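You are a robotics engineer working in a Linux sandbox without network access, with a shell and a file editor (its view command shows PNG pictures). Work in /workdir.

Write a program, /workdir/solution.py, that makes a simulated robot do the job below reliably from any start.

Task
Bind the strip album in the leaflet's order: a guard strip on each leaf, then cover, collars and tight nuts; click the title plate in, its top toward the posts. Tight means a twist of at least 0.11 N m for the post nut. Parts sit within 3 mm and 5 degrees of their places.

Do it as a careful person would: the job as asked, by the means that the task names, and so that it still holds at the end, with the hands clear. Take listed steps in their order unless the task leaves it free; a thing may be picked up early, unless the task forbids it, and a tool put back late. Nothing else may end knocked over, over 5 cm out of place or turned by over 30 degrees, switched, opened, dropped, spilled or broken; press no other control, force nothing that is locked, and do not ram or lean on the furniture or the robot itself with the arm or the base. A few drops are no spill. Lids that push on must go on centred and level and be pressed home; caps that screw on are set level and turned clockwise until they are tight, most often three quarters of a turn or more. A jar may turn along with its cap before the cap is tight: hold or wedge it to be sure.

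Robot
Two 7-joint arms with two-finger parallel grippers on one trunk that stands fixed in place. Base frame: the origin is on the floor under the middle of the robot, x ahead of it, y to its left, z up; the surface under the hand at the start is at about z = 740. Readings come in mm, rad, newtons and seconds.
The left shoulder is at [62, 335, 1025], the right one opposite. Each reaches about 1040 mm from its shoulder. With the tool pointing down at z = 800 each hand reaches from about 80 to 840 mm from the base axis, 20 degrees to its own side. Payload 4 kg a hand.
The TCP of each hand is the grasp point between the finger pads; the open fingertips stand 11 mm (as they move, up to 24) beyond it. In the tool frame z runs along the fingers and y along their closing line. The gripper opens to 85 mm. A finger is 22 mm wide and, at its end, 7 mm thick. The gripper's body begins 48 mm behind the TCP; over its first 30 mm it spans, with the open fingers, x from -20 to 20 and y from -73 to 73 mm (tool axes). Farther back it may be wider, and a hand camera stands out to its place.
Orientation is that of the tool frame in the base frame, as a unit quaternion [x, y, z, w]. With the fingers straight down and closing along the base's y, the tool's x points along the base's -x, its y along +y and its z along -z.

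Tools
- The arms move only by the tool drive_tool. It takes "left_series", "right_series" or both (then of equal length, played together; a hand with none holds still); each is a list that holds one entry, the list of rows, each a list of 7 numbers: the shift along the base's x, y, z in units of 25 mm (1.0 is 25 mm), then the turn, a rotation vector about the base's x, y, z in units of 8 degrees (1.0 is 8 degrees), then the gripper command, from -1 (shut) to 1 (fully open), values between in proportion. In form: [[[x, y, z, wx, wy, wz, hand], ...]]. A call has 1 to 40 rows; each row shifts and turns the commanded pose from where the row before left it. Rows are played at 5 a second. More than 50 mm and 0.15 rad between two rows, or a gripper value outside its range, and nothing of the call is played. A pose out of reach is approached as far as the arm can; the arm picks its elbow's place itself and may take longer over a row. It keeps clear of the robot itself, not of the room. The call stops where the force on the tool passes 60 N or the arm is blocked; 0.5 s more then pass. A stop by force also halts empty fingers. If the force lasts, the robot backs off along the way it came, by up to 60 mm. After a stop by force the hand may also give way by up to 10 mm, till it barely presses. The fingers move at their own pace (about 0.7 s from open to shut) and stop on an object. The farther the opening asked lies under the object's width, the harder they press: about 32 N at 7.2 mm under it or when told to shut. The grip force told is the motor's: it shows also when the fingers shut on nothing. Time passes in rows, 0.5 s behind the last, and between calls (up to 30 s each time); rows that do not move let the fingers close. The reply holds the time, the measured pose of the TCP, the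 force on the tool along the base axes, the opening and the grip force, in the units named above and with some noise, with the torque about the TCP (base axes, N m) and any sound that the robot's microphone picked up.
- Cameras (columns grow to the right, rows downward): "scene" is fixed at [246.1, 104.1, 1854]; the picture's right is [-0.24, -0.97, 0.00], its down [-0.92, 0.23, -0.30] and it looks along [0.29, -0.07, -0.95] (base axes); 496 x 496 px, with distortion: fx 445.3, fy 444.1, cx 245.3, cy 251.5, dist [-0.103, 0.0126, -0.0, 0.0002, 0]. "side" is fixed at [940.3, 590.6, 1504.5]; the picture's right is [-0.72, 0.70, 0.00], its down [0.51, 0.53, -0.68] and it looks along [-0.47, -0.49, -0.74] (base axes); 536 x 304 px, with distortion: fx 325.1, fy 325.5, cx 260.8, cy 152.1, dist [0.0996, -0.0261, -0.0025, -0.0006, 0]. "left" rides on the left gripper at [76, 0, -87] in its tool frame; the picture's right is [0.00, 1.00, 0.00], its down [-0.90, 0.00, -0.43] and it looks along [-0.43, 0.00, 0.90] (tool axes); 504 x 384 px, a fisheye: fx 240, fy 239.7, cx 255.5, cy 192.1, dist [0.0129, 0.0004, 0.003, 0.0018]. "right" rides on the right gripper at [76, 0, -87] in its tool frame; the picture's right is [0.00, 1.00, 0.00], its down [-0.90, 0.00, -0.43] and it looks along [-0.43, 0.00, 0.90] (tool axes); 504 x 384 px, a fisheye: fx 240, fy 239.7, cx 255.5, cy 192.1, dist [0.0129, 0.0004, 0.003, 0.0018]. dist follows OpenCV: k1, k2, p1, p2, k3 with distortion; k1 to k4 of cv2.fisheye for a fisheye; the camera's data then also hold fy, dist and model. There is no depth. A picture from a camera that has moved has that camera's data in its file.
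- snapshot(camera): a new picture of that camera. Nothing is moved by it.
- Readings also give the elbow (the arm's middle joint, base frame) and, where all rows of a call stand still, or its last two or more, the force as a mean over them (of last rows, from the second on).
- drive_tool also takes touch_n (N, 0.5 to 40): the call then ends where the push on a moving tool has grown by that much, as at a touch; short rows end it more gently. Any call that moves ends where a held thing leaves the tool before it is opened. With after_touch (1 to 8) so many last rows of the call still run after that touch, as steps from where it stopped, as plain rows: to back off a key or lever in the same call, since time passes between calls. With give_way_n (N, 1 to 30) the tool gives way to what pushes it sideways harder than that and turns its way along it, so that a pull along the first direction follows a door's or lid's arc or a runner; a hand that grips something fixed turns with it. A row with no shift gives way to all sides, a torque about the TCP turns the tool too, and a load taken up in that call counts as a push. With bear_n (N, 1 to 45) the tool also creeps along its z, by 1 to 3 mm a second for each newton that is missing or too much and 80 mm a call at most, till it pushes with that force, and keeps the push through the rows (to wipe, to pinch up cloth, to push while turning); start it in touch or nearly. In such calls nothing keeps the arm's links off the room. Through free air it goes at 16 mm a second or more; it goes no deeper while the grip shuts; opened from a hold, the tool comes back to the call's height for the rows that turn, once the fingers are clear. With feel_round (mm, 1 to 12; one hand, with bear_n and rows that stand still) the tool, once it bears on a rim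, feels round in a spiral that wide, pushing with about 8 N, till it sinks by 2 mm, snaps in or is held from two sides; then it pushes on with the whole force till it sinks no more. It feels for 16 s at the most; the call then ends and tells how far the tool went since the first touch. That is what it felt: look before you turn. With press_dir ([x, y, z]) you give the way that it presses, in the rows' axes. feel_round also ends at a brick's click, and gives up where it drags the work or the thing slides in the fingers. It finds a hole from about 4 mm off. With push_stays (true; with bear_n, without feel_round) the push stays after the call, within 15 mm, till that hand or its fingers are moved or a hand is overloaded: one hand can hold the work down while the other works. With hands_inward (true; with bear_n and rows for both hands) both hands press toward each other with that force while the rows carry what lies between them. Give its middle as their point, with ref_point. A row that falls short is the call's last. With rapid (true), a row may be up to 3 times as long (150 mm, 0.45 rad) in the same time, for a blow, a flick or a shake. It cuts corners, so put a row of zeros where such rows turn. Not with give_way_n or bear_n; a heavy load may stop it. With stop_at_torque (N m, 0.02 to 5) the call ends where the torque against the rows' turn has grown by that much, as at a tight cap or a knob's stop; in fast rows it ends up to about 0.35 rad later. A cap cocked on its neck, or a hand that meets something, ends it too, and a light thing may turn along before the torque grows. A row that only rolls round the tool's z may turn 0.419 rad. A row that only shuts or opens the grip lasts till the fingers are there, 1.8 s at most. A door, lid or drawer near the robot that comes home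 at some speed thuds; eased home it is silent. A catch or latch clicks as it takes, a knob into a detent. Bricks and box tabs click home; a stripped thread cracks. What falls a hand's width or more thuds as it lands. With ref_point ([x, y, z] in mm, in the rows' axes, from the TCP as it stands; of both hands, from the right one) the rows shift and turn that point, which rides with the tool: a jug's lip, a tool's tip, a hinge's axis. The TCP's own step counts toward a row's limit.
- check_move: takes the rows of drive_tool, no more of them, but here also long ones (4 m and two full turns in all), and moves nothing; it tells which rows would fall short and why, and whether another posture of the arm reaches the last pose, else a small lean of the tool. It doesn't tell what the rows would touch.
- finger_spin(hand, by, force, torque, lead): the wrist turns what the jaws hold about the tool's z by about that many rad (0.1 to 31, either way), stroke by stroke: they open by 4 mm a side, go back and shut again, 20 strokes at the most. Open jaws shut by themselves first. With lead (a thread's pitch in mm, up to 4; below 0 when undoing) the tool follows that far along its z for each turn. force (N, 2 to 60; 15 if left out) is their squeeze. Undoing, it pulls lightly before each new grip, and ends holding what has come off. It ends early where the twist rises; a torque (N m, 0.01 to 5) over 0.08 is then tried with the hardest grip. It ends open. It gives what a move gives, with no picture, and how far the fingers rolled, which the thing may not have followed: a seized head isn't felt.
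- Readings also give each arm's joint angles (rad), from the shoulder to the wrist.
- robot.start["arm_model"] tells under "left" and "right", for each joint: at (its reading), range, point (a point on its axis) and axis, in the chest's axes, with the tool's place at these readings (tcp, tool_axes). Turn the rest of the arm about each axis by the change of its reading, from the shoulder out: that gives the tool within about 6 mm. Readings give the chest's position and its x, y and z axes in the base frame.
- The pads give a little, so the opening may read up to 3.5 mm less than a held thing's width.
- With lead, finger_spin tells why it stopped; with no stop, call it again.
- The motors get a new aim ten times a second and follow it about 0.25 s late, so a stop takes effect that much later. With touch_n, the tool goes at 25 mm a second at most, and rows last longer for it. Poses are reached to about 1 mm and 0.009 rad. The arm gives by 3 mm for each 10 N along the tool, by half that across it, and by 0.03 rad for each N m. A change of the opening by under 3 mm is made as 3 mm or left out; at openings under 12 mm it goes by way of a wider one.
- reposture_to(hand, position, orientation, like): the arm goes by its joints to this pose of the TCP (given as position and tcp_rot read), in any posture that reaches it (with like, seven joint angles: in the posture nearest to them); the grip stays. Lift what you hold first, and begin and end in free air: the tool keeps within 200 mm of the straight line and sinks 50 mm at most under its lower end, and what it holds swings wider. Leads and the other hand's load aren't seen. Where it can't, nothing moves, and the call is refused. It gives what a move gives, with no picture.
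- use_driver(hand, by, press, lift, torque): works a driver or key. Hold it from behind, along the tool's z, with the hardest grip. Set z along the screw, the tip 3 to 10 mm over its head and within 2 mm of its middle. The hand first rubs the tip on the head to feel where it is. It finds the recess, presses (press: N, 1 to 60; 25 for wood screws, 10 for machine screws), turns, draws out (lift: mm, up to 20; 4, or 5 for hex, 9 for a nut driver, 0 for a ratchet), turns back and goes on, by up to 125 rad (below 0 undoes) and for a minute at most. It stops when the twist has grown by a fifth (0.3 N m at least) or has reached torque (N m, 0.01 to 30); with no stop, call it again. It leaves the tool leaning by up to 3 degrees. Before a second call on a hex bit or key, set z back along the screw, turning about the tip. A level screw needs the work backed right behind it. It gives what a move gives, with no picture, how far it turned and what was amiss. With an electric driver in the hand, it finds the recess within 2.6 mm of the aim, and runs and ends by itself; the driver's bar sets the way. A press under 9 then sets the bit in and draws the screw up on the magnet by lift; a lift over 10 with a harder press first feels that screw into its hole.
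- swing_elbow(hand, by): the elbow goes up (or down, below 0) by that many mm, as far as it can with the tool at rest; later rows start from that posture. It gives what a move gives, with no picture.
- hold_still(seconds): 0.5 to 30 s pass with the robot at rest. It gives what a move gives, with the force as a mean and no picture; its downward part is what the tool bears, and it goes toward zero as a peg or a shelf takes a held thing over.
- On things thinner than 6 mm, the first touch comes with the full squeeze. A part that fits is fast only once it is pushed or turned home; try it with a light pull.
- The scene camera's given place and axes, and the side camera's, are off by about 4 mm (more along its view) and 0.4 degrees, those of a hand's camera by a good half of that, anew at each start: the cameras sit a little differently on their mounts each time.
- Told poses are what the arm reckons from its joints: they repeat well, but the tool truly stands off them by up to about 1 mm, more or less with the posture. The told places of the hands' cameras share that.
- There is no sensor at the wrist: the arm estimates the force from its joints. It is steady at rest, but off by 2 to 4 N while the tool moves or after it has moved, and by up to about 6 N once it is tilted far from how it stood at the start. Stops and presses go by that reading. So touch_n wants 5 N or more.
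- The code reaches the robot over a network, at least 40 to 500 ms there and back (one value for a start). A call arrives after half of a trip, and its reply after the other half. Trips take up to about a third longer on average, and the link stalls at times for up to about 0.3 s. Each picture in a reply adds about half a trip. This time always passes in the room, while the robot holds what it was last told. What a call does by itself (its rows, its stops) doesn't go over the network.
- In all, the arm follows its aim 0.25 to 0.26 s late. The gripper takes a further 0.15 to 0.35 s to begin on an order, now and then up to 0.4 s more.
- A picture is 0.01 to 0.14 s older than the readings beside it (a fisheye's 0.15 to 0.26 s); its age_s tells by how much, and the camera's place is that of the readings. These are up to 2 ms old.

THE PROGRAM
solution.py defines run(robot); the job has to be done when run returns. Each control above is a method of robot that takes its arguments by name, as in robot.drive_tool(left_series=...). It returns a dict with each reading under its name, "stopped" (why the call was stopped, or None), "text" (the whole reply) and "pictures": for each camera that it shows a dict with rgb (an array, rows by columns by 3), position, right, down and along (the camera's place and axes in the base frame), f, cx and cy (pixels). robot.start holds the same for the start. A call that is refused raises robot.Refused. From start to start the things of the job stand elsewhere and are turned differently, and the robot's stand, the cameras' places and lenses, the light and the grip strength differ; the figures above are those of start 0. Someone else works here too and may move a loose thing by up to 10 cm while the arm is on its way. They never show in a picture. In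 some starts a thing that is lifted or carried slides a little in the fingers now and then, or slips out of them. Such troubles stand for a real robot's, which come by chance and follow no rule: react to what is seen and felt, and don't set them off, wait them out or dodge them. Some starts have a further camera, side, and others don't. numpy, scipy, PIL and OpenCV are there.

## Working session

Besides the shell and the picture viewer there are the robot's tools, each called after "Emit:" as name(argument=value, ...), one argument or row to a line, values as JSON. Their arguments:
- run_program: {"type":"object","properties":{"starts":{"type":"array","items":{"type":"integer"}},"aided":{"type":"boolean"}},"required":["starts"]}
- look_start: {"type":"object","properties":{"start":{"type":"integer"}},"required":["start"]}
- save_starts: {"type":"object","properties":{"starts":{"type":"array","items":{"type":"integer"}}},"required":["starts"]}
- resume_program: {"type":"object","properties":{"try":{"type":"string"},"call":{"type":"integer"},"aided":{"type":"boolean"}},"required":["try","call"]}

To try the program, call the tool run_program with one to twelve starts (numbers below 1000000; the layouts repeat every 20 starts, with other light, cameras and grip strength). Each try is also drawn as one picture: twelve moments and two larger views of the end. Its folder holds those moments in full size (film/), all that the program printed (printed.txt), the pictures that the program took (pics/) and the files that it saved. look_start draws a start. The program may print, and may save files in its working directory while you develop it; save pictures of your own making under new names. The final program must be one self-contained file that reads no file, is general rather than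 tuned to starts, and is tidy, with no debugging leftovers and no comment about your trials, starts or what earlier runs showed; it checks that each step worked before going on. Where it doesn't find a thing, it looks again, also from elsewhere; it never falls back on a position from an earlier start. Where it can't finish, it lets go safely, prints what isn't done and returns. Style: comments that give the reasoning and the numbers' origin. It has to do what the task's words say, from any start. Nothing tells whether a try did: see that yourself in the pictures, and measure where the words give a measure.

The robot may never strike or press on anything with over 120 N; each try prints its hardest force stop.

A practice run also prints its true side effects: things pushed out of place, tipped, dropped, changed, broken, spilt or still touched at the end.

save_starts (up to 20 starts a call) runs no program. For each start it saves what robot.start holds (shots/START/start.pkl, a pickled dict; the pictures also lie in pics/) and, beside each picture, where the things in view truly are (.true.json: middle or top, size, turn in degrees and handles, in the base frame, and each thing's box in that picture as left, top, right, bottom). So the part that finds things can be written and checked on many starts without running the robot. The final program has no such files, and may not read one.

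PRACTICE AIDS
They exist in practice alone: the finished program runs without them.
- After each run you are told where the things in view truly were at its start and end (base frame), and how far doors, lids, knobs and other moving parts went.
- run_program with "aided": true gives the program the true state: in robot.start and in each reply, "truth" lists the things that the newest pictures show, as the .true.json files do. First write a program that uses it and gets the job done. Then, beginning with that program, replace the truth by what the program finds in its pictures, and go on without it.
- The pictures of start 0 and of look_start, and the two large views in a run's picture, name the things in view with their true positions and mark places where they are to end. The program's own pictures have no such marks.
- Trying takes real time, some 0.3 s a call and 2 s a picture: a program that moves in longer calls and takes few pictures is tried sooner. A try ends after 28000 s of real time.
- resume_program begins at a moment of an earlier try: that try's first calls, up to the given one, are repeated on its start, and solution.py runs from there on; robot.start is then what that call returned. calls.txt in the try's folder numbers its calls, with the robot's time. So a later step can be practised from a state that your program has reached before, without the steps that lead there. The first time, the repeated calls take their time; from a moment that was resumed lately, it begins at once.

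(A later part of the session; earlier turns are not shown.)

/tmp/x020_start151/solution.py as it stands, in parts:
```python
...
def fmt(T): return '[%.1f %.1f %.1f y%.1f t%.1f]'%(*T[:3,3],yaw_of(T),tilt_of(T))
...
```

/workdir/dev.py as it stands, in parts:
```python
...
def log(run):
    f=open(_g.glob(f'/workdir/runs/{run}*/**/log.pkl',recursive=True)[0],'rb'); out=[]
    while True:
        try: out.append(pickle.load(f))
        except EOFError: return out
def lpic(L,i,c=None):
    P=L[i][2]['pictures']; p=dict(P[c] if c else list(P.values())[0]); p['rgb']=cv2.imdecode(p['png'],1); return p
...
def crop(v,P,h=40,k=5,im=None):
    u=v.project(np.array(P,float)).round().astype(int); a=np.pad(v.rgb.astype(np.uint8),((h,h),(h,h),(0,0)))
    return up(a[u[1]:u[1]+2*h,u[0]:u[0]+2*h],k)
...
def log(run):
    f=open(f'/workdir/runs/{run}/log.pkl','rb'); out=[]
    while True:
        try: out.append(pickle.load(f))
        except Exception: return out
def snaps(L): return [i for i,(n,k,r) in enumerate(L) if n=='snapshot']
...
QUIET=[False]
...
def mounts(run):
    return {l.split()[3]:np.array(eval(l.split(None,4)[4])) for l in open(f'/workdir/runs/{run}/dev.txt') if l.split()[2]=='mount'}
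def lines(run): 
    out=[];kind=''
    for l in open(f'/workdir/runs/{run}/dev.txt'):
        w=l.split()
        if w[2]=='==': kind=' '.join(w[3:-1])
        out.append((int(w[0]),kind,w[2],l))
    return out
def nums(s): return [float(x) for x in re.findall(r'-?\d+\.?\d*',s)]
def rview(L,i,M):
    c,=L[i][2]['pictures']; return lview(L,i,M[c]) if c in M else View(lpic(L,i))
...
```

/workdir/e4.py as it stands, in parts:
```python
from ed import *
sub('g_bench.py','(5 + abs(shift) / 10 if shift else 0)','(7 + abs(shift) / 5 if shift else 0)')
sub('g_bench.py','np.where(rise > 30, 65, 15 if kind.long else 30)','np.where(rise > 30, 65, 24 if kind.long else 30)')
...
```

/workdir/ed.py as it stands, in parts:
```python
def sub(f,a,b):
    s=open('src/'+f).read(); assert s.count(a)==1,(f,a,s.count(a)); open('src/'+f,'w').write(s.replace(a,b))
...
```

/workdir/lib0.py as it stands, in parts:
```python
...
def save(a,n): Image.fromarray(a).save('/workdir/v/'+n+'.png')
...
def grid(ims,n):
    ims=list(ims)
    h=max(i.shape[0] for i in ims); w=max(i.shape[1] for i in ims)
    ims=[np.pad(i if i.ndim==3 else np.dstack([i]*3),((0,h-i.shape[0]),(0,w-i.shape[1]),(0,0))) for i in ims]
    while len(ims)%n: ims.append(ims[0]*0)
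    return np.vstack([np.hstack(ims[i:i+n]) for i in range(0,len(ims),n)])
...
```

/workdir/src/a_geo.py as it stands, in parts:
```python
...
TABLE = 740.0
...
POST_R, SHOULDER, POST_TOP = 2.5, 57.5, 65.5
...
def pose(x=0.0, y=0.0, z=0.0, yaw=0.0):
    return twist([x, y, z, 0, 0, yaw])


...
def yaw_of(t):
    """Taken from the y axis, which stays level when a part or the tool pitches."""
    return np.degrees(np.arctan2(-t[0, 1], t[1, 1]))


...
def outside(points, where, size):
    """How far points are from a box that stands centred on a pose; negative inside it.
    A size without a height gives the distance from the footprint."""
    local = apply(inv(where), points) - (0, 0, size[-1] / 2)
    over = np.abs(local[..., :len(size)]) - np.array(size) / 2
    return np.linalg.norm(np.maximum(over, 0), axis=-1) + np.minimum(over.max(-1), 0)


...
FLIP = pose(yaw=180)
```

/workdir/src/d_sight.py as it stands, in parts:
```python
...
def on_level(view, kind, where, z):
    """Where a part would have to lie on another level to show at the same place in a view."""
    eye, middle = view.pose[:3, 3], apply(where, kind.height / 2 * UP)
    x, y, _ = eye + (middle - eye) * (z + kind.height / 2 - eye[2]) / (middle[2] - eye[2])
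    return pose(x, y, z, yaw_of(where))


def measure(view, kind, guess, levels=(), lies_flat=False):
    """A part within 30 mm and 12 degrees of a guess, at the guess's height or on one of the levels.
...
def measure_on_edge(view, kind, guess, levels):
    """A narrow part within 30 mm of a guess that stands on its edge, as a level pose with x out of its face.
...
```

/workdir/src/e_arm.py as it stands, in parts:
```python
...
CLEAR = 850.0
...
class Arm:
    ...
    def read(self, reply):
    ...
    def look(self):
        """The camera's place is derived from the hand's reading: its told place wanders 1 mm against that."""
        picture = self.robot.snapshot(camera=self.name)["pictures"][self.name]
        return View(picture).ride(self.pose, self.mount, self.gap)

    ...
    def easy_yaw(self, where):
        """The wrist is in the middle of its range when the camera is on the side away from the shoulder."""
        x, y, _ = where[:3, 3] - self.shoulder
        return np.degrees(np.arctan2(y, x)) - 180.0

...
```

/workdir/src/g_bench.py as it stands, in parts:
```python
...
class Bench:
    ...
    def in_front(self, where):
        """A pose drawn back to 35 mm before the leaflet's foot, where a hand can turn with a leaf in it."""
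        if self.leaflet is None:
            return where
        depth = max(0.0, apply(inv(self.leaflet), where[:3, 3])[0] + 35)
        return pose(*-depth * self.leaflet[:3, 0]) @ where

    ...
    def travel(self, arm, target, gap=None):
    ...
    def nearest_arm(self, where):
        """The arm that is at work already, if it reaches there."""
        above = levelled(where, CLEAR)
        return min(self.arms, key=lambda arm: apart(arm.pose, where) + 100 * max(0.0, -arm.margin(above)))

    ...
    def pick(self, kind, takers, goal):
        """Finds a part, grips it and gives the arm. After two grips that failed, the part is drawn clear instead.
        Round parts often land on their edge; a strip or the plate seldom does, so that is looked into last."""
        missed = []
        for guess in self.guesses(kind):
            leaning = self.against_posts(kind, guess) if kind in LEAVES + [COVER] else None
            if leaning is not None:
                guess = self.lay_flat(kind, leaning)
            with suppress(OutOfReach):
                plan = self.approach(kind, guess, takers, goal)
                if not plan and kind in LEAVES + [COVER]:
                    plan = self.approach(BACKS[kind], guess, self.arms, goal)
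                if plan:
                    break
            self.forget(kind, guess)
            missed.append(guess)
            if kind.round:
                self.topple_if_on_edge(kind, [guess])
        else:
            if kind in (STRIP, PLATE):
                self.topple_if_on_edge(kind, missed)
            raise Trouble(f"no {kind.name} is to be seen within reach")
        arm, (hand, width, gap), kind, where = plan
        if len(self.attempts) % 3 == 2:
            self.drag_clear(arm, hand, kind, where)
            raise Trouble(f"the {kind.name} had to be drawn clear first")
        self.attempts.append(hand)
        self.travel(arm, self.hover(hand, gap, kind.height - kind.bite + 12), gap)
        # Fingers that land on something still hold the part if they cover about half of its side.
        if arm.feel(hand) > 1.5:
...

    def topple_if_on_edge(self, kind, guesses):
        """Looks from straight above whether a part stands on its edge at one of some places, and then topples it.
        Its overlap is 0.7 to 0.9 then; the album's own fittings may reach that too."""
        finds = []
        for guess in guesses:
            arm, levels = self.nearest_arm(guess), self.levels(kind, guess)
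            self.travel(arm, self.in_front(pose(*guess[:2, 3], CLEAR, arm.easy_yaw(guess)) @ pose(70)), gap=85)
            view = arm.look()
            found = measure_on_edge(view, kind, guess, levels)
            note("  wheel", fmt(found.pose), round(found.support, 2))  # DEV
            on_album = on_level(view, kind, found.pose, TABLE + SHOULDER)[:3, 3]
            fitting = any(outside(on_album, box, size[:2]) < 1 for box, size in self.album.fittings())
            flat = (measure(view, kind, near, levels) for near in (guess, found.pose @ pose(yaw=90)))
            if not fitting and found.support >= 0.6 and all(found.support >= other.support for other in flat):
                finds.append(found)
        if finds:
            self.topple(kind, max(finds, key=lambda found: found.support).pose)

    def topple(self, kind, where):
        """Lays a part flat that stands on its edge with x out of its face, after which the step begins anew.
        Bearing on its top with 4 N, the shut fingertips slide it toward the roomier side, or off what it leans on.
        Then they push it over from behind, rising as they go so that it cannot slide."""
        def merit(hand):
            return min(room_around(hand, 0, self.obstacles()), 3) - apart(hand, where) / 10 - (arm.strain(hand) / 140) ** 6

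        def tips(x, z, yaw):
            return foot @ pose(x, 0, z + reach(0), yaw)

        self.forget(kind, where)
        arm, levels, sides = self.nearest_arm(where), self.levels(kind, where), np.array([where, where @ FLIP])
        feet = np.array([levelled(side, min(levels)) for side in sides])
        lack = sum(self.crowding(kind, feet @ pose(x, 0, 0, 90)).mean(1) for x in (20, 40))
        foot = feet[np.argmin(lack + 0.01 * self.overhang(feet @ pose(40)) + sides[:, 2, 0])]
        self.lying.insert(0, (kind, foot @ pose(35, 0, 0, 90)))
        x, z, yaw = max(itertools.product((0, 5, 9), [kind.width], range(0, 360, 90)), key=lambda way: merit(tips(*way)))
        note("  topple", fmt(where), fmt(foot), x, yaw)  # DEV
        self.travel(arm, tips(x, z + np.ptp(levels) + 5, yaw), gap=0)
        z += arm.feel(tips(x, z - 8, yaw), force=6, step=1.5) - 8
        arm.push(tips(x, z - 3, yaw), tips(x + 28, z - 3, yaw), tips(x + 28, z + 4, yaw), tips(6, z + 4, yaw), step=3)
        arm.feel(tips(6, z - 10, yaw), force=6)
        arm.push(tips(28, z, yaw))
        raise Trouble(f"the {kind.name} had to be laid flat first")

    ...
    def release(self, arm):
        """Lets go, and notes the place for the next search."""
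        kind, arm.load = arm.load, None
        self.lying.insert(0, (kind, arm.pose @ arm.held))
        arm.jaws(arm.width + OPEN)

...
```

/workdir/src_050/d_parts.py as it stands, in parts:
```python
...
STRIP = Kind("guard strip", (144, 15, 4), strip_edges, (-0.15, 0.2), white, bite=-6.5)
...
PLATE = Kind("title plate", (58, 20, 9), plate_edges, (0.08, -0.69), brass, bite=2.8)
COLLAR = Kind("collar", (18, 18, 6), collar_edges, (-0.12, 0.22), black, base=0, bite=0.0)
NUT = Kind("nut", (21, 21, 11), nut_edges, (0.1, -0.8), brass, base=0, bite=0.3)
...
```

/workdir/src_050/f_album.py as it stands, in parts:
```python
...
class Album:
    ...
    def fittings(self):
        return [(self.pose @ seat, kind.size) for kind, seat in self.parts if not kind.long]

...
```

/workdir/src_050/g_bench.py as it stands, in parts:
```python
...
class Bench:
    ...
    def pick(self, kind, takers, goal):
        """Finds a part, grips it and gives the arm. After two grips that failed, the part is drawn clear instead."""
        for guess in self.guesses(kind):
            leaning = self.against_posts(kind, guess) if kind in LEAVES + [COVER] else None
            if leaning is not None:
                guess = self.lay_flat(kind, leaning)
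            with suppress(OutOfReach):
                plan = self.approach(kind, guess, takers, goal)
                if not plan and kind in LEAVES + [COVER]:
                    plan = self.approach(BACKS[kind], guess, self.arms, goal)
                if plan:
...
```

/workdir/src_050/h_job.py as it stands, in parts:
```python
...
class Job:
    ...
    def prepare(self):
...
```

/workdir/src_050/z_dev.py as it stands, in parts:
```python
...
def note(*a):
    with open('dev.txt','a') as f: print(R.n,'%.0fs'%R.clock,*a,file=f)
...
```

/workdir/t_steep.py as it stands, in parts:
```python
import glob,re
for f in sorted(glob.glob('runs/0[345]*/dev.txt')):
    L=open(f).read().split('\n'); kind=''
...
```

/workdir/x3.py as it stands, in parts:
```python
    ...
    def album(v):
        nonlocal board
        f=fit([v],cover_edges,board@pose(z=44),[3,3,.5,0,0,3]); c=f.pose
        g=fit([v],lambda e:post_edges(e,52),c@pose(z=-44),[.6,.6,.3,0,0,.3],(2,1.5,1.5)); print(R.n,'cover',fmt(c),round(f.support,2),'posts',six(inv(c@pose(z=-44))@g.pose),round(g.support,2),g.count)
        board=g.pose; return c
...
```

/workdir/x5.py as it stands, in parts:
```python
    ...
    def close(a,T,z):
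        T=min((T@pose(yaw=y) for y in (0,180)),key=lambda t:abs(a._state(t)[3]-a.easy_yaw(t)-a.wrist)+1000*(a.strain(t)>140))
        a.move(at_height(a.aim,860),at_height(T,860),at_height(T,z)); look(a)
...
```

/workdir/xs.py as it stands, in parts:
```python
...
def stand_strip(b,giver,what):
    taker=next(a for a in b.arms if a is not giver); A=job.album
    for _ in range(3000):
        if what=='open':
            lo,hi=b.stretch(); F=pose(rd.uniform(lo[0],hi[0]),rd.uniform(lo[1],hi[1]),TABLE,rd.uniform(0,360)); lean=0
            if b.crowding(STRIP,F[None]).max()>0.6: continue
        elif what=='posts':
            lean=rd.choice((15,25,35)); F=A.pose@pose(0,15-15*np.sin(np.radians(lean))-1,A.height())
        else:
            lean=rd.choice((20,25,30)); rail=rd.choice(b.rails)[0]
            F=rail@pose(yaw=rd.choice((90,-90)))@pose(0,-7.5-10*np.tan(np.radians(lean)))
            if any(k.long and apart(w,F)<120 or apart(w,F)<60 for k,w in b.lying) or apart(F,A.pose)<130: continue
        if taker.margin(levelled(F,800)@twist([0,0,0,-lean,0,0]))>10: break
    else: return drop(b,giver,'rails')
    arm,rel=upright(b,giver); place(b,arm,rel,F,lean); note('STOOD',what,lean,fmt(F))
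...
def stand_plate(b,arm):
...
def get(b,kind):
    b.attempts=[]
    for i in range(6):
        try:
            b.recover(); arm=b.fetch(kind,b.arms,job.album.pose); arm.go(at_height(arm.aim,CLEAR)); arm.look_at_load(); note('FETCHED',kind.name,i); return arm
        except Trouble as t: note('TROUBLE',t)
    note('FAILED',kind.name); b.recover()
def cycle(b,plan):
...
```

Emit:
run_program(
  starts=[18,47,93],
  aided=true,
)

```text
start 18: the program ran to its end; ended at 345 s after 196 calls; force stops 0; side effects: sa leaf0 is still touched; picture: runs/053_start18/film.png
truly, at the start (base frame, mm): album back board middle [410.0, -41.0, 773.0], turned -170.0 degrees; yellow album leaf middle [597.0, -263.0, 753.0], turned -96.0 degrees; guard strip middle [456.0, 262.0, 752.0], turned -81.0 degrees; blue album leaf middle [370.0, 104.0, 753.0], turned -93.0 degrees; guard strip middle [500.0, 270.0, 752.0], turned -81.0 degrees; red album leaf middle [511.0, -254.0, 753.0], turned -96.0 degrees; guard strip middle [545.0, 277.0, 752.0], turned -81.0 degrees; green album leaf middle [544.0, 94.0, 753.0], turned -93.0 degrees; guard strip middle [589.0, 284.0, 752.0], turned -81.0 degrees; orange album leaf middle [424.0, -245.0, 753.0], turned -96.0 degrees; guard strip middle [633.0, 291.0, 752.0], turned -81.0 degrees; purple album leaf middle [457.0, 99.0, 753.0], turned -93.0 degrees; guard strip middle [678.0, 299.0, 752.0], turned -81.0 degrees; album cover middle [482.0, -425.0, 753.0], turned -65.0 degrees; post collar middle [405.0, -124.0, 743.0], turned 20.0 degrees; post collar middle [298.0, 32.0, 743.0], turned -132.0 degrees
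truly, at the end (base frame, mm): album back board middle [410.0, -41.0, 773.0], turned -170.0 degrees; yellow album leaf middle [597.0, -232.0, 753.0], turned -92.0 degrees; guard strip middle [456.0, 262.0, 752.0], turned -81.0 degrees; blue album leaf middle [370.0, 104.0, 753.0], turned -93.0 degrees; guard strip middle [500.0, 270.0, 752.0], turned -81.0 degrees; red album leaf middle [510.0, -257.0, 753.0], turned -97.0 degrees; guard strip middle [545.0, 277.0, 752.0], turned -81.0 degrees; green album leaf middle [544.0, 94.0, 753.0], turned -93.0 degrees; guard strip middle [589.0, 284.0, 752.0], turned -81.0 degrees; orange album leaf middle [424.0, -246.0, 753.0], turned -97.0 degrees; guard strip middle [633.0, 291.0, 752.0], turned -81.0 degrees; purple album leaf middle [457.0, 99.0, 753.0], turned -93.0 degrees; guard strip middle [678.0, 299.0, 752.0], turned -81.0 degrees; album cover middle [482.0, -425.0, 753.0], turned -65.0 degrees; post collar middle [405.0, -124.0, 743.0], turned 20.0 degrees; post collar middle [298.0, 32.0, 743.0], turned -132.0 degrees

start 47: the program ran to its end; ended at 400 s after 215 calls; force stops 0; side effects: none; picture: runs/053_start47/film.png
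truly, at the start (base frame, mm): album back board middle [488.0, 12.0, 773.0], turned -86.0 degrees; yellow album leaf middle [571.0, -163.0, 753.0], turned -85.0 degrees; guard strip middle [405.0, 367.0, 752.0], turned -76.0 degrees; blue album leaf middle [336.0, 187.0, 753.0], turned -82.0 degrees; guard strip middle [448.0, 378.0, 752.0], turned -76.0 degrees; red album leaf middle [484.0, -170.0, 753.0], turned -85.0 degrees; guard strip middle [492.0, 388.0, 752.0], turned -76.0 degrees; green album leaf middle [508.0, 211.0, 753.0], turned -82.0 degrees; guard strip middle [536.0, 399.0, 752.0], turned -76.0 degrees; orange album leaf middle [398.0, -178.0, 753.0], turned -85.0 degrees; guard strip middle [579.0, 410.0, 752.0], turned -76.0 degrees; purple album leaf middle [422.0, 199.0, 753.0], turned -82.0 degrees; guard strip middle [623.0, 420.0, 752.0], turned -76.0 degrees; album cover middle [566.0, -357.0, 753.0], turned -62.0 degrees; post collar middle [568.0, 77.0, 743.0], turned -11.0 degrees; post collar middle [398.0, 25.0, 743.0], turned 30.0 degrees
truly, at the end (base frame, mm): album back board middle [488.0, 12.0, 773.0], turned -86.0 degrees; yellow album leaf middle [594.0, -108.0, 751.0], turned -86.0 degrees; guard strip middle [405.0, 367.0, 752.0], turned -76.0 degrees; blue album leaf middle [336.0, 187.0, 753.0], turned -82.0 degrees; guard strip middle [448.0, 378.0, 752.0], turned -76.0 degrees; red album leaf middle [484.0, -172.0, 753.0], turned -86.0 degrees; guard strip middle [492.0, 388.0, 752.0], turned -76.0 degrees; green album leaf middle [508.0, 211.0, 753.0], turned -82.0 degrees; guard strip middle [536.0, 399.0, 752.0], turned -76.0 degrees; orange album leaf middle [398.0, -178.0, 753.0], turned -86.0 degrees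; guard strip middle [579.0, 410.0, 752.0], turned -76.0 degrees; purple album leaf middle [422.0, 199.0, 753.0], turned -82.0 degrees; guard strip middle [623.0, 420.0, 752.0], turned -76.0 degrees; album cover middle [566.0, -357.0, 753.0], turned -62.0 degrees; post collar middle [568.0, 77.0, 743.0], turned -11.0 degrees; post collar middle [398.0, 25.0, 743.0], turned 30.0 degrees

start 93: the program ran to its end; ended at 310 s after 183 calls; force stops 0; side effects: none; picture: runs/053_start93/film.png
truly, at the start (base frame, mm): album back board middle [589.0, 38.0, 773.0], turned -83.0 degrees; yellow album leaf middle [672.0, -163.0, 753.0], turned -93.0 degrees; guard strip middle [421.0, 377.0, 752.0], turned -90.0 degrees; blue album leaf middle [460.0, 198.0, 753.0], turned -85.0 degrees; guard strip middle [466.0, 377.0, 752.0], turned -90.0 degrees; red album leaf middle [585.0, -159.0, 753.0], turned -93.0 degrees; guard strip middle [511.0, 376.0, 752.0], turned -90.0 degrees; green album leaf middle [634.0, 213.0, 753.0], turned -85.0 degrees; guard strip middle [556.0, 376.0, 752.0], turned -90.0 degrees; orange album leaf middle [498.0, -155.0, 753.0], turned -93.0 degrees; guard strip middle [601.0, 376.0, 752.0], turned -90.0 degrees; purple album leaf middle [547.0, 206.0, 753.0], turned -85.0 degrees; guard strip middle [646.0, 376.0, 752.0], turned -90.0 degrees; album cover middle [711.0, -356.0, 753.0], turned -93.0 degrees; post collar middle [409.0, -3.0, 743.0], turned -115.0 degrees; post collar middle [428.0, -293.0, 743.0], turned -72.0 degrees
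truly, at the end (base frame, mm): album back board middle [589.0, 38.0, 773.0], turned -83.0 degrees; yellow album leaf middle [638.0, -205.0, 753.0], turned -94.0 degrees; guard strip middle [421.0, 377.0, 752.0], turned -90.0 degrees; blue album leaf middle [460.0, 198.0, 753.0], turned -85.0 degrees; guard strip middle [466.0, 377.0, 752.0], turned -90.0 degrees; red album leaf middle [558.0, -205.0, 753.0], turned -95.0 degrees; guard strip middle [511.0, 376.0, 752.0], turned -90.0 degrees; green album leaf middle [634.0, 213.0, 753.0], turned -85.0 degrees; guard strip middle [556.0, 376.0, 752.0], turned -90.0 degrees; orange album leaf middle [472.0, -198.0, 753.0], turned -94.0 degrees; guard strip middle [601.0, 376.0, 752.0], turned -90.0 degrees; purple album leaf middle [547.0, 206.0, 753.0], turned -85.0 degrees; guard strip middle [646.0, 376.0, 752.0], turned -90.0 degrees; album cover middle [711.0, -356.0, 753.0], turned -93.0 degrees; post collar middle [409.0, -3.0, 743.0], turned -115.0 degrees; post collar middle [428.0, -293.0, 743.0], turned -72.0 degrees
```

```bash
cd /workdir; cp final_050.py solution.py; for d in $(ls -d runs/05[3-9]*); do echo $d; grep -E "STOOD|DROP|FETCHED|FAILED|TROUBLE|SETUP|DONE|STOPPED|stances|wheel|topple|handed" $d/dev.txt | cut -c1-130; done
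```

```text
runs/053_start18
49 137s FETCHED title plate 0
49 137s stances 29 0.04440505489487565
62 174s STOOD plate [541.0 -113.5 740.0 y-121.3 t0.0]
89 210s TROUBLE the title plate is not in the fingers
106 229s TROUBLE the title plate is not in the fingers
130 262s TROUBLE the title plate had to be drawn clear first
155 294s TROUBLE the title plate is not in the fingers
172 313s TROUBLE the title plate is not in the fingers
196 345s TROUBLE the title plate had to be drawn clear first
196 345s FAILED title plate
196 345s DONE
runs/053_start47
48 126s FETCHED title plate 0
48 126s stances 46 0.002106970330529101
61 161s STOOD plate [393.1 -54.9 740.0 y-105.8 t0.0]
107 247s TROUBLE the title plate is not in the fingers
126 272s TROUBLE the title plate is not in the fingers
166 324s TROUBLE the title plate had to be drawn clear first
200 379s TROUBLE the title plate is not in the fingers
runs/053_start93
46 119s FETCHED title plate 0
46 119s stances 125 0.002745465722540186
59 154s STOOD plate [529.2 -310.2 740.0 y-136.5 t0.0]
84 189s TROUBLE something is in the way of the title plate
98 202s TROUBLE something is in the way of the title plate
121 231s TROUBLE the title plate had to be drawn clear first
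146 267s TROUBLE something is in the way of the title plate
160 280s TROUBLE something is in the way of the title plate
183 310s TROUBLE the title plate had to be drawn clear first
183 310s FAILED title plate
183 310s DONE
```

```bash
cd /workdir; cmp solution.py final_050.py && echo "solution = final_050"; for r in 18 47 93; do echo == $r; awk '$1>=58 && $1<=92' runs/053_start$r/dev.txt | grep -v " plan " | cut -c1-190 | head -24; done; cat > mont2.py <<'E'
import sys
from dev import *
ims=[]
for spec in sys.argv[2:]:
    run,a,b=spec.split(':'); L=log(run)
    for i in [i for i in snaps(L) if int(a)<=i<=int(b)][:int(sys.argv[1])]:
        im=cv2.resize(lpic(L,i)['rgb'],(504,384))[20:300,90:420].copy(); cv2.putText(im,f'{run[9:]} {i}',(4,14),0,0.5,(0,0,255),1); ims.append(im)
save(grid(ims,int(sys.argv[1])),'s')
E
python mont2.py 6 053_start18:62:90 053_start47:61:90 053_start93:59:90
```

```text
solution = final_050
== 18
62 174s STOOD plate [541.0 -113.5 740.0 y-121.3 t0.0]
65 180s   measure title plate [539.6 -115.5 750.0 y149.1 t0.0] 0.69 58
67 182s   measure title plate [544.3 -107.6 750.0 y148.9 t0.0] 0.54 52
74 193s around title plate [(0.76, '[602.6 -196.0 750.0 y-6.9 t0.0]'), (0.69, '[620.1 -221.0 750.0 y83.1 t0.0]'), (0.33, '[441.2 0.8 748.0 y-169.6 t0.0]'), (0.28, '[329.7 -42.6 748.0 y100.4 
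76 197s   measure title plate [602.0 -200.6 740.0 y-6.2 t0.0] 0.83 58
78 199s   measure title plate [599.4 -199.9 739.9 y-5.9 t0.0] 0.81 58
78 199s   agree [604.5 -200.7 750.0 y-5.9 t0.0] 0.4
80 200s   title -0.02
82 202s   title 0.06
84 203s   title 0.08
86 204s   title 0.13
88 209s   feel right [-0.4 -0.4 0.8 0.3 0.2 -0.1] False
89 210s TROUBLE the title plate is not in the fingers
92 214s   measure title plate [603.7 -199.6 750.0 y-5.7 t0.0] 0.79 58
== 47
61 161s STOOD plate [393.1 -54.9 740.0 y-105.8 t0.0]
64 170s   measure title plate [393.5 -48.0 741.3 y-16.8 t0.0] 0.55 58
70 178s around title plate [(0.62, '[393.5 -55.9 750.0 y-13.8 t0.0]'), (0.49, '[303.5 -40.9 750.0 y6.9 t0.0]'), (0.11, '[523.8 0.3 748.0 y-85.6 t0.0]'), (0.04, '[481.8 89.8 748.0 y-175.6 t0.
72 182s   measure title plate [392.1 -58.1 750.0 y-15.7 t0.0] 0.62 58
74 184s   measure title plate [301.3 -41.3 750.0 y4.9 t0.0] 0.45 58
90 216s survey title plate [(0.74, '[562.5 -97.5 750.0 y6.9 t0.0]'), (0.71, '[525.0 440.0 750.0 y-76.2 t0.0]'), (0.71, '[575.0 -227.5 750.0 y6.9 t0.0]')]
92 226s   measure title plate [566.4 -99.8 749.9 y4.4 t0.0] 0.84 58
== 93
59 154s STOOD plate [529.2 -310.2 740.0 y-136.5 t0.0]
62 160s   measure title plate [533.3 -304.8 750.0 y134.2 t0.0] 0.6 58
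68 168s around title plate [(0.64, '[530.9 -306.3 750.0 y-48.5 t0.0]'), (0.56, '[648.4 -206.3 750.0 y-90.0 t0.0]'), (-0.19, '[570.1 108.6 748.0 y-173.5 t0.0]'), (-0.25, '[624.4 29.2 748.0 y-
70 172s   measure title plate [531.8 -303.5 740.0 y-45.3 t0.0] 0.64 58
72 178s   measure title plate [661.9 -186.4 750.0 y-93.0 t0.0] 0.81 58
74 180s   measure title plate [661.5 -185.1 750.0 y-92.8 t0.0] 0.98 58
74 180s   agree [661.5 -185.1 750.0 y-92.8 t0.0] 1.4
76 181s   title -0.01
78 182s   title 0.02
80 184s   title 0.02
82 185s   title -0.02
84 189s   feel right [-0.6 0.3 2.7 0.2 0.1 -0.1] False
84 189s TROUBLE something is in the way of the title plate
86 191s   measure title plate [662.3 -183.6 750.0 y-92.9 t0.0] 0.81 58
88 193s   measure title plate [662.1 -184.4 750.0 y-92.9 t0.0] 1.0 58
88 193s   agree [662.1 -184.4 750.0 y-92.9 t0.0] 0.9
90 194s   title -0.01
92 195s   title -0.05
```

View /workdir/v/s.png

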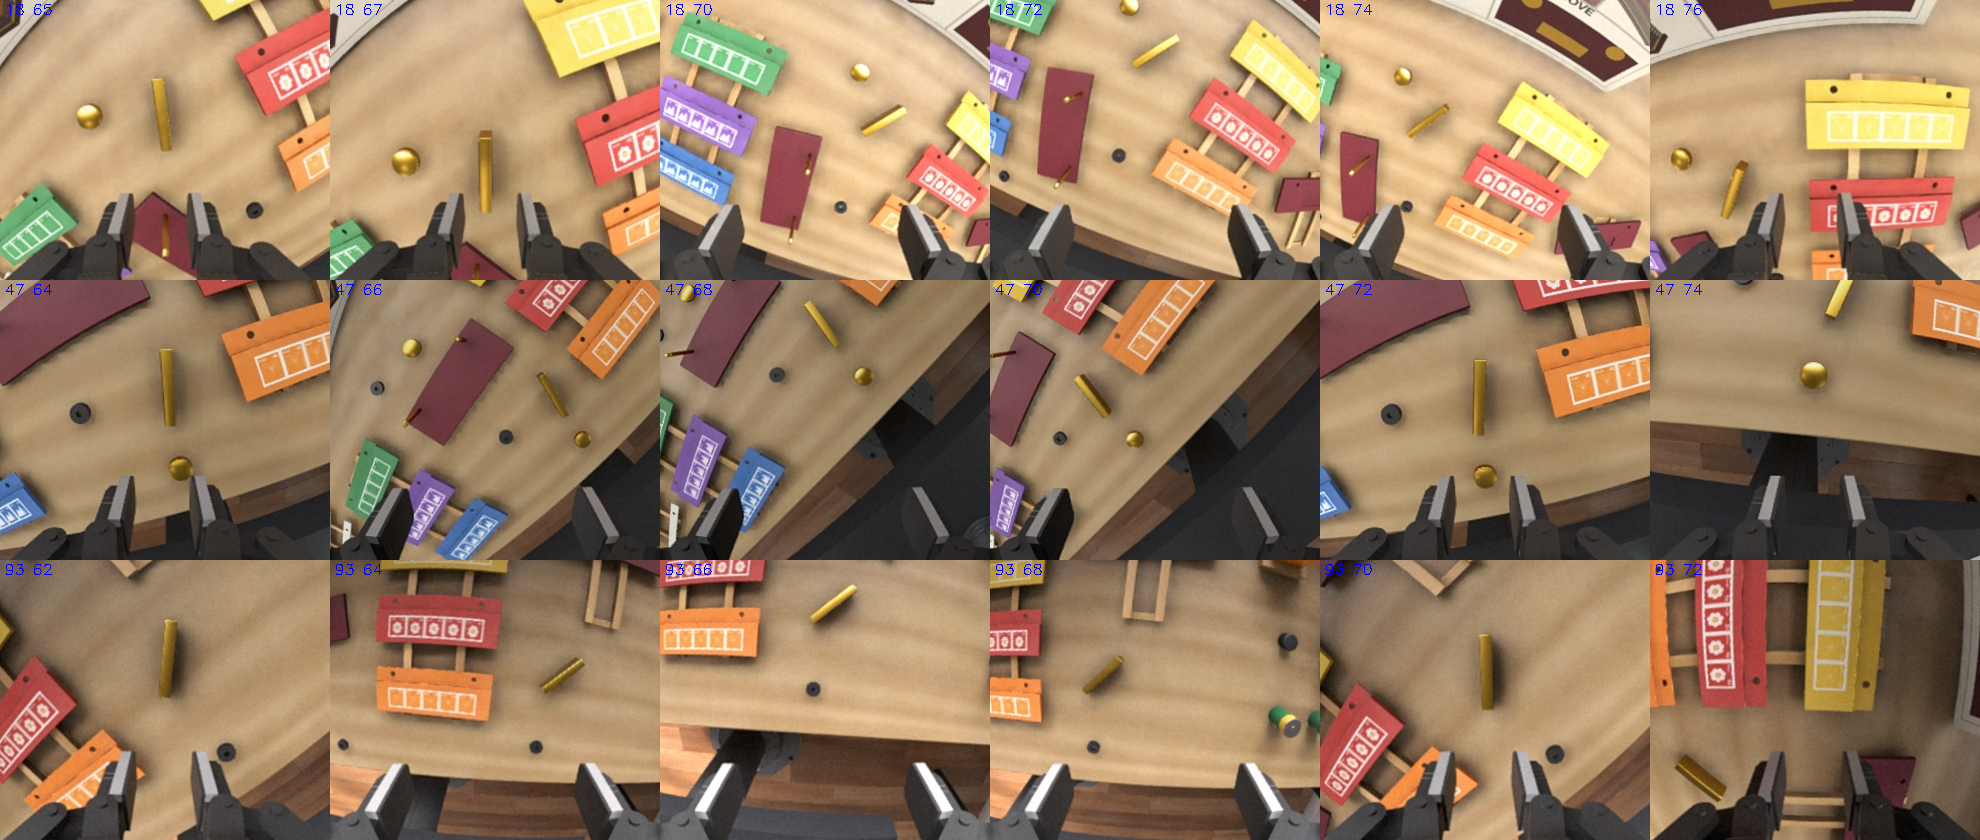

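```bash
cd /workdir && cat > t_e2.py <<'E'
from dev import *
import glob
from multiprocessing import Pool
QUIET[0]=True
K={'title plate':PLATE,'guard strip':STRIP}
def one(run):
    ls=lines(run); C=[]
    for j,(i,k,w,l) in enumerate(ls):
        if w=='measure' and ls[j-1][2]=='plan':
            kind=K.get(l.split('measure ')[1].split(' [')[0]); v=nums(l.split('[')[1])
            if kind and v[5]<0.7 and not (ls[j+1][2]=='leaning' and nums(ls[j+1][3].split('[')[1])[5]>0.78): C.append((i,kind,pose(*v[:4])))
    if not C: return []
    try: L=log(run); M=mounts(run)
    except Exception: return []
    out=[]
    for i,kind,g in C[:5]:
        try: v=rview(L,i,M)
        except Exception: continue
        lv=[740,750] if g[2,3]<765 else [g[2,3]]
        f=measure_on_edge(v,kind,g,lv); fl=max(measure(v,kind,n,lv).support for n in (g,f.pose@pose(yaw=90))) if f.support>0.55 else 0
        out.append((run,i,kind.name[:5],round(float(f.support),2),round(float(fl),2),crop(v,f.pose[:3,3],110,1)))
    return out
runs=[f.split('/')[1] for f in sorted(glob.glob('runs/0[345]*/dev.txt'))]
with Pool(2) as p: R=[o for r in p.map(one,runs) for o in r]
print(len(R),np.sort([r[3] for r in R]))
hi=[r for r in R if r[3]>0.55]; ims=[]
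for r in hi:
    im=r[5].copy(); cv2.putText(im,'%s %d %.2f/%.2f'%(r[0].replace('_start',' '),r[1],r[3],r[4]),(2,12),0,0.45,(0,0,255),1); ims.append(im)
save(grid(ims,8),'s')
E
time timeout 280 python t_e2.py
```

```text
40 [0.23 0.32 0.33 0.33 0.44 0.46 0.46 0.46 0.47 0.48 0.53 0.56 0.56 0.57 0.57 0.58 0.58 0.58 0.59 0.59 0.6  0.6  0.61 0.65 0.67 0.68 0.7  0.77 0.79 0.8  0.81 0.82 0.82 0.82 0.83 0.84 0.86 0.86 0.87
 0.89]
real	0m12.826s
user	0m18.237s
sys	0m0.786s
```

View /workdir/v/s.png

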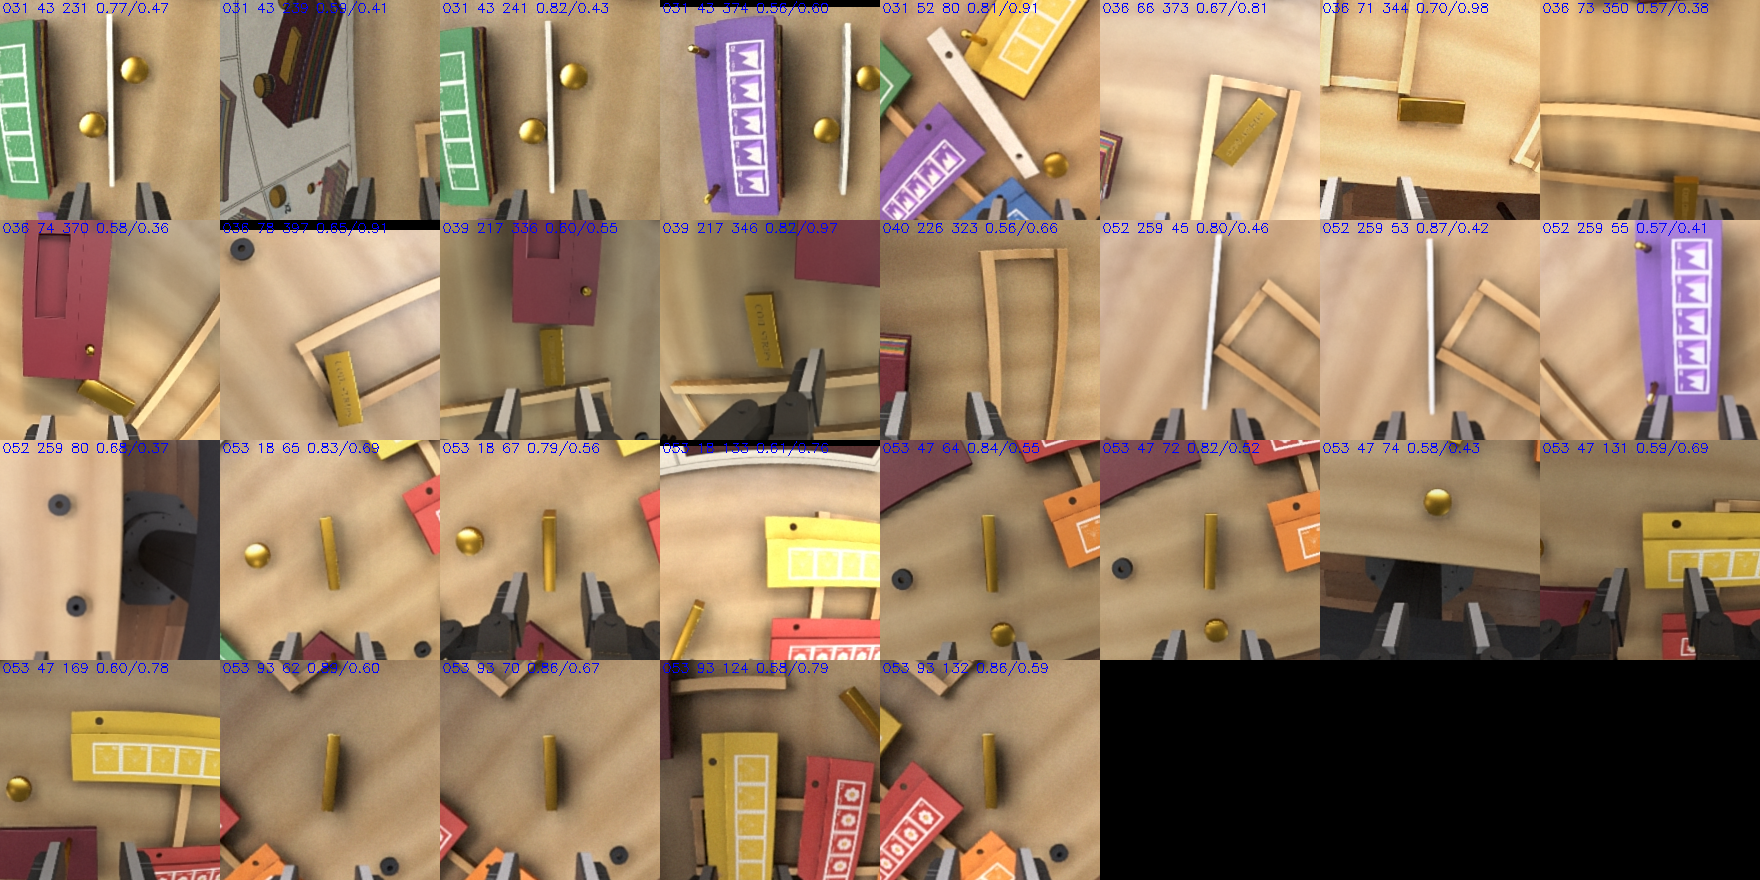

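```bash
cd /workdir && cat > e_tmp.py <<'E'
from ed import *
sub('g_bench.py','''instead.
        Round parts often land on their edge; a strip or the plate seldom does, so that is looked into last."""
        missed = []
''','''instead."""
''')
sub('g_bench.py','''            missed.append(guess)
            if kind.round:
                self.topple_if_on_edge(kind, [guess])
        else:
            if kind in (STRIP, PLATE):
                self.topple_if_on_edge(kind, missed)
''','''            standing = self.on_edge(kind, guess) if kind in (STRIP, PLATE, COLLAR, NUT) else None
            if standing is not None:
                self.topple(kind, standing)
        else:
''')
s=open('src/g_bench.py').read()
a=s.index('    def topple_if_on_edge'); b=s.index('    def topple(')
s=s[:a]+'''    def on_edge(self, kind, guess):
        """Looks from straight above whether a narrow part has fallen on its edge, and then gives its pose.
        Its overlap is 0.7 to 0.9 then; the album's own fittings may reach that too, and long edges come close."""
        arm, levels = self.nearest_arm(guess), self.levels(kind, guess)
        yaw = arm.easy_yaw(guess) if kind.round else yaw_of(min((guess, guess @ FLIP), key=arm.strain))
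        self.travel(arm, self.in_front(pose(*guess[:2, 3], CLEAR, yaw) @ pose(70)), gap=85)
        view = arm.look()
        found = measure_on_edge(view, kind, guess, levels)
        on_album = on_level(view, kind, found.pose, TABLE + SHOULDER)[:3, 3]
        fitting = any(outside(on_album, box, size[:2]) < 1 for box, size in self.album.fittings())
        flat = max(measure(view, kind, near, levels).support for near in (guess, found.pose @ pose(yaw=90)))
        note("  wheel", fmt(found.pose), round(found.support, 2), round(flat, 2))  # DEV
        return None if fitting or found.support < max(0.6 if kind.round else 0.7, flat) else found.pose

'''+s[b:]
open('src/g_bench.py','w').write(s)
E
python e_tmp.py; cat > xs2.py <<'E'
def experiment(job):
    b=job.bench; rd.seed(5); job.prepare()
    cycle(b,['plate']*1) if 0 else None
    for kind,what in ((PLATE,'plate'),(STRIP,'open'),(STRIP,'posts')):
        arm=next((a for a in b.arms if a.load is kind),None) or get(b,kind)
        if not arm: continue
        try: stand_plate(b,arm) if kind is PLATE else stand_strip(b,arm,what)
        except Trouble as t:
            note('SETUP',t)
            for a in b.arms:
                if a.load and a.width==4: b.release(a); b.lying[0]=(STRIP,pose(*b.lying[0][1][:2,3],750))
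        get(b,kind)
    note('DONE')
LAST=250
E
sed -i 's/lean=rd.choice((15,25,35)); F=A.pose/lean=rd.choice((15,22,28)); F=A.pose/' xs.py
cat xs.py xs2.py | ./x.sh
```

```text
2069 solution.py
```

Emit:
run_program(
  starts=[18,47,93],
  aided=true,
)

```text
start 18: the program ran to its end; ended at 517 s after 250 calls; force stops 0; side effects: none; picture: runs/054_start18/film.png
truly, at the start (base frame, mm): album back board middle [410.0, -41.0, 773.0], turned -170.0 degrees; yellow album leaf middle [597.0, -263.0, 753.0], turned -96.0 degrees; guard strip middle [456.0, 262.0, 752.0], turned -81.0 degrees; blue album leaf middle [370.0, 104.0, 753.0], turned -93.0 degrees; guard strip middle [500.0, 270.0, 752.0], turned -81.0 degrees; red album leaf middle [511.0, -254.0, 753.0], turned -96.0 degrees; guard strip middle [545.0, 277.0, 752.0], turned -81.0 degrees; green album leaf middle [544.0, 94.0, 753.0], turned -93.0 degrees; guard strip middle [589.0, 284.0, 752.0], turned -81.0 degrees; orange album leaf middle [424.0, -245.0, 753.0], turned -96.0 degrees; guard strip middle [633.0, 291.0, 752.0], turned -81.0 degrees; purple album leaf middle [457.0, 99.0, 753.0], turned -93.0 degrees; guard strip middle [678.0, 299.0, 752.0], turned -81.0 degrees; album cover middle [482.0, -425.0, 753.0], turned -65.0 degrees; post collar middle [405.0, -124.0, 743.0], turned 20.0 degrees; post collar middle [298.0, 32.0, 743.0], turned -132.0 degrees
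truly, at the end (base frame, mm): album back board middle [406.0, -43.0, 773.0], turned -172.0 degrees; yellow album leaf middle [597.0, -248.0, 753.0], turned -94.0 degrees; guard strip middle [456.0, 262.0, 752.0], turned -81.0 degrees; blue album leaf middle [370.0, 104.0, 753.0], turned -93.0 degrees; guard strip middle [412.0, -53.0, 754.0], turned -172.0 degrees; red album leaf middle [511.0, -255.0, 753.0], turned -96.0 degrees; guard strip middle [545.0, 277.0, 752.0], turned -81.0 degrees; green album leaf middle [544.0, 94.0, 753.0], turned -93.0 degrees; guard strip middle [589.0, 284.0, 752.0], turned -81.0 degrees; orange album leaf middle [424.0, -246.0, 753.0], turned -96.0 degrees; guard strip middle [633.0, 291.0, 752.0], turned -81.0 degrees; purple album leaf middle [457.0, 99.0, 753.0], turned -93.0 degrees; guard strip middle [678.0, 299.0, 752.0], turned -81.0 degrees; album cover middle [482.0, -425.0, 753.0], turned -65.0 degrees; post collar middle [405.0, -124.0, 743.0], turned 20.0 degrees; post collar middle [298.0, 32.0, 743.0], turned -132.0 degrees

start 47: the program ran to its end; ended at 385 s after 176 calls; force stops 0; side effects: none; picture: runs/054_start47/film.png
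truly, at the start (base frame, mm): album back board middle [488.0, 12.0, 773.0], turned -86.0 degrees; yellow album leaf middle [571.0, -163.0, 753.0], turned -85.0 degrees; guard strip middle [405.0, 367.0, 752.0], turned -76.0 degrees; blue album leaf middle [336.0, 187.0, 753.0], turned -82.0 degrees; guard strip middle [448.0, 378.0, 752.0], turned -76.0 degrees; red album leaf middle [484.0, -170.0, 753.0], turned -85.0 degrees; guard strip middle [492.0, 388.0, 752.0], turned -76.0 degrees; green album leaf middle [508.0, 211.0, 753.0], turned -82.0 degrees; guard strip middle [536.0, 399.0, 752.0], turned -76.0 degrees; orange album leaf middle [398.0, -178.0, 753.0], turned -85.0 degrees; guard strip middle [579.0, 410.0, 752.0], turned -76.0 degrees; purple album leaf middle [422.0, 199.0, 753.0], turned -82.0 degrees; guard strip middle [623.0, 420.0, 752.0], turned -76.0 degrees; album cover middle [566.0, -357.0, 753.0], turned -62.0 degrees; post collar middle [568.0, 77.0, 743.0], turned -11.0 degrees; post collar middle [398.0, 25.0, 743.0], turned 30.0 degrees
truly, at the end (base frame, mm): album back board middle [490.0, 16.0, 773.0], turned -84.0 degrees; yellow album leaf middle [571.0, -163.0, 753.0], turned -85.0 degrees; guard strip middle [405.0, 367.0, 752.0], turned -76.0 degrees; blue album leaf middle [336.0, 187.0, 753.0], turned -82.0 degrees; guard strip middle [448.0, 378.0, 752.0], turned -76.0 degrees; red album leaf middle [484.0, -170.0, 753.0], turned -85.0 degrees; guard strip middle [433.0, -8.0, 742.0], turned -84.0 degrees; green album leaf middle [508.0, 211.0, 753.0], turned -82.0 degrees; guard strip middle [536.0, 399.0, 752.0], turned -76.0 degrees; orange album leaf middle [398.0, -178.0, 753.0], turned -85.0 degrees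; guard strip middle [579.0, 410.0, 752.0], turned -76.0 degrees; purple album leaf middle [422.0, 199.0, 753.0], turned -82.0 degrees; guard strip middle [623.0, 420.0, 752.0], turned -76.0 degrees; album cover middle [566.0, -357.0, 753.0], turned -62.0 degrees; post collar middle [568.0, 77.0, 743.0], turned -11.0 degrees; post collar middle [398.0, 25.0, 743.0], turned 30.0 degrees

start 93: the program ran to its end; ended at 432 s after 195 calls; force stops 0; side effects: none; picture: runs/054_start93/film.png
truly, at the start (base frame, mm): album back board middle [589.0, 38.0, 773.0], turned -83.0 degrees; yellow album leaf middle [672.0, -163.0, 753.0], turned -93.0 degrees; guard strip middle [421.0, 377.0, 752.0], turned -90.0 degrees; blue album leaf middle [460.0, 198.0, 753.0], turned -85.0 degrees; guard strip middle [466.0, 377.0, 752.0], turned -90.0 degrees; red album leaf middle [585.0, -159.0, 753.0], turned -93.0 degrees; guard strip middle [511.0, 376.0, 752.0], turned -90.0 degrees; green album leaf middle [634.0, 213.0, 753.0], turned -85.0 degrees; guard strip middle [556.0, 376.0, 752.0], turned -90.0 degrees; orange album leaf middle [498.0, -155.0, 753.0], turned -93.0 degrees; guard strip middle [601.0, 376.0, 752.0], turned -90.0 degrees; purple album leaf middle [547.0, 206.0, 753.0], turned -85.0 degrees; guard strip middle [646.0, 376.0, 752.0], turned -90.0 degrees; album cover middle [711.0, -356.0, 753.0], turned -93.0 degrees; post collar middle [409.0, -3.0, 743.0], turned -115.0 degrees; post collar middle [428.0, -293.0, 743.0], turned -72.0 degrees
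truly, at the end (base frame, mm): album back board middle [589.0, 41.0, 773.0], turned -83.0 degrees; yellow album leaf middle [672.0, -163.0, 753.0], turned -93.0 degrees; guard strip middle [421.0, 377.0, 752.0], turned -90.0 degrees; blue album leaf middle [460.0, 198.0, 753.0], turned -85.0 degrees; guard strip middle [466.0, 377.0, 752.0], turned -90.0 degrees; red album leaf middle [585.0, -159.0, 753.0], turned -93.0 degrees; guard strip middle [511.0, 376.0, 752.0], turned -90.0 degrees; green album leaf middle [634.0, 213.0, 753.0], turned -85.0 degrees; guard strip middle [556.0, 376.0, 752.0], turned -90.0 degrees; orange album leaf middle [498.0, -155.0, 753.0], turned -93.0 degrees; guard strip middle [684.0, 42.0, 742.0], turned -84.0 degrees; purple album leaf middle [547.0, 206.0, 753.0], turned -85.0 degrees; guard strip middle [646.0, 376.0, 752.0], turned -90.0 degrees; album cover middle [711.0, -356.0, 753.0], turned -93.0 degrees; post collar middle [409.0, -3.0, 743.0], turned -115.0 degrees; post collar middle [428.0, -293.0, 743.0], turned -72.0 degrees
```

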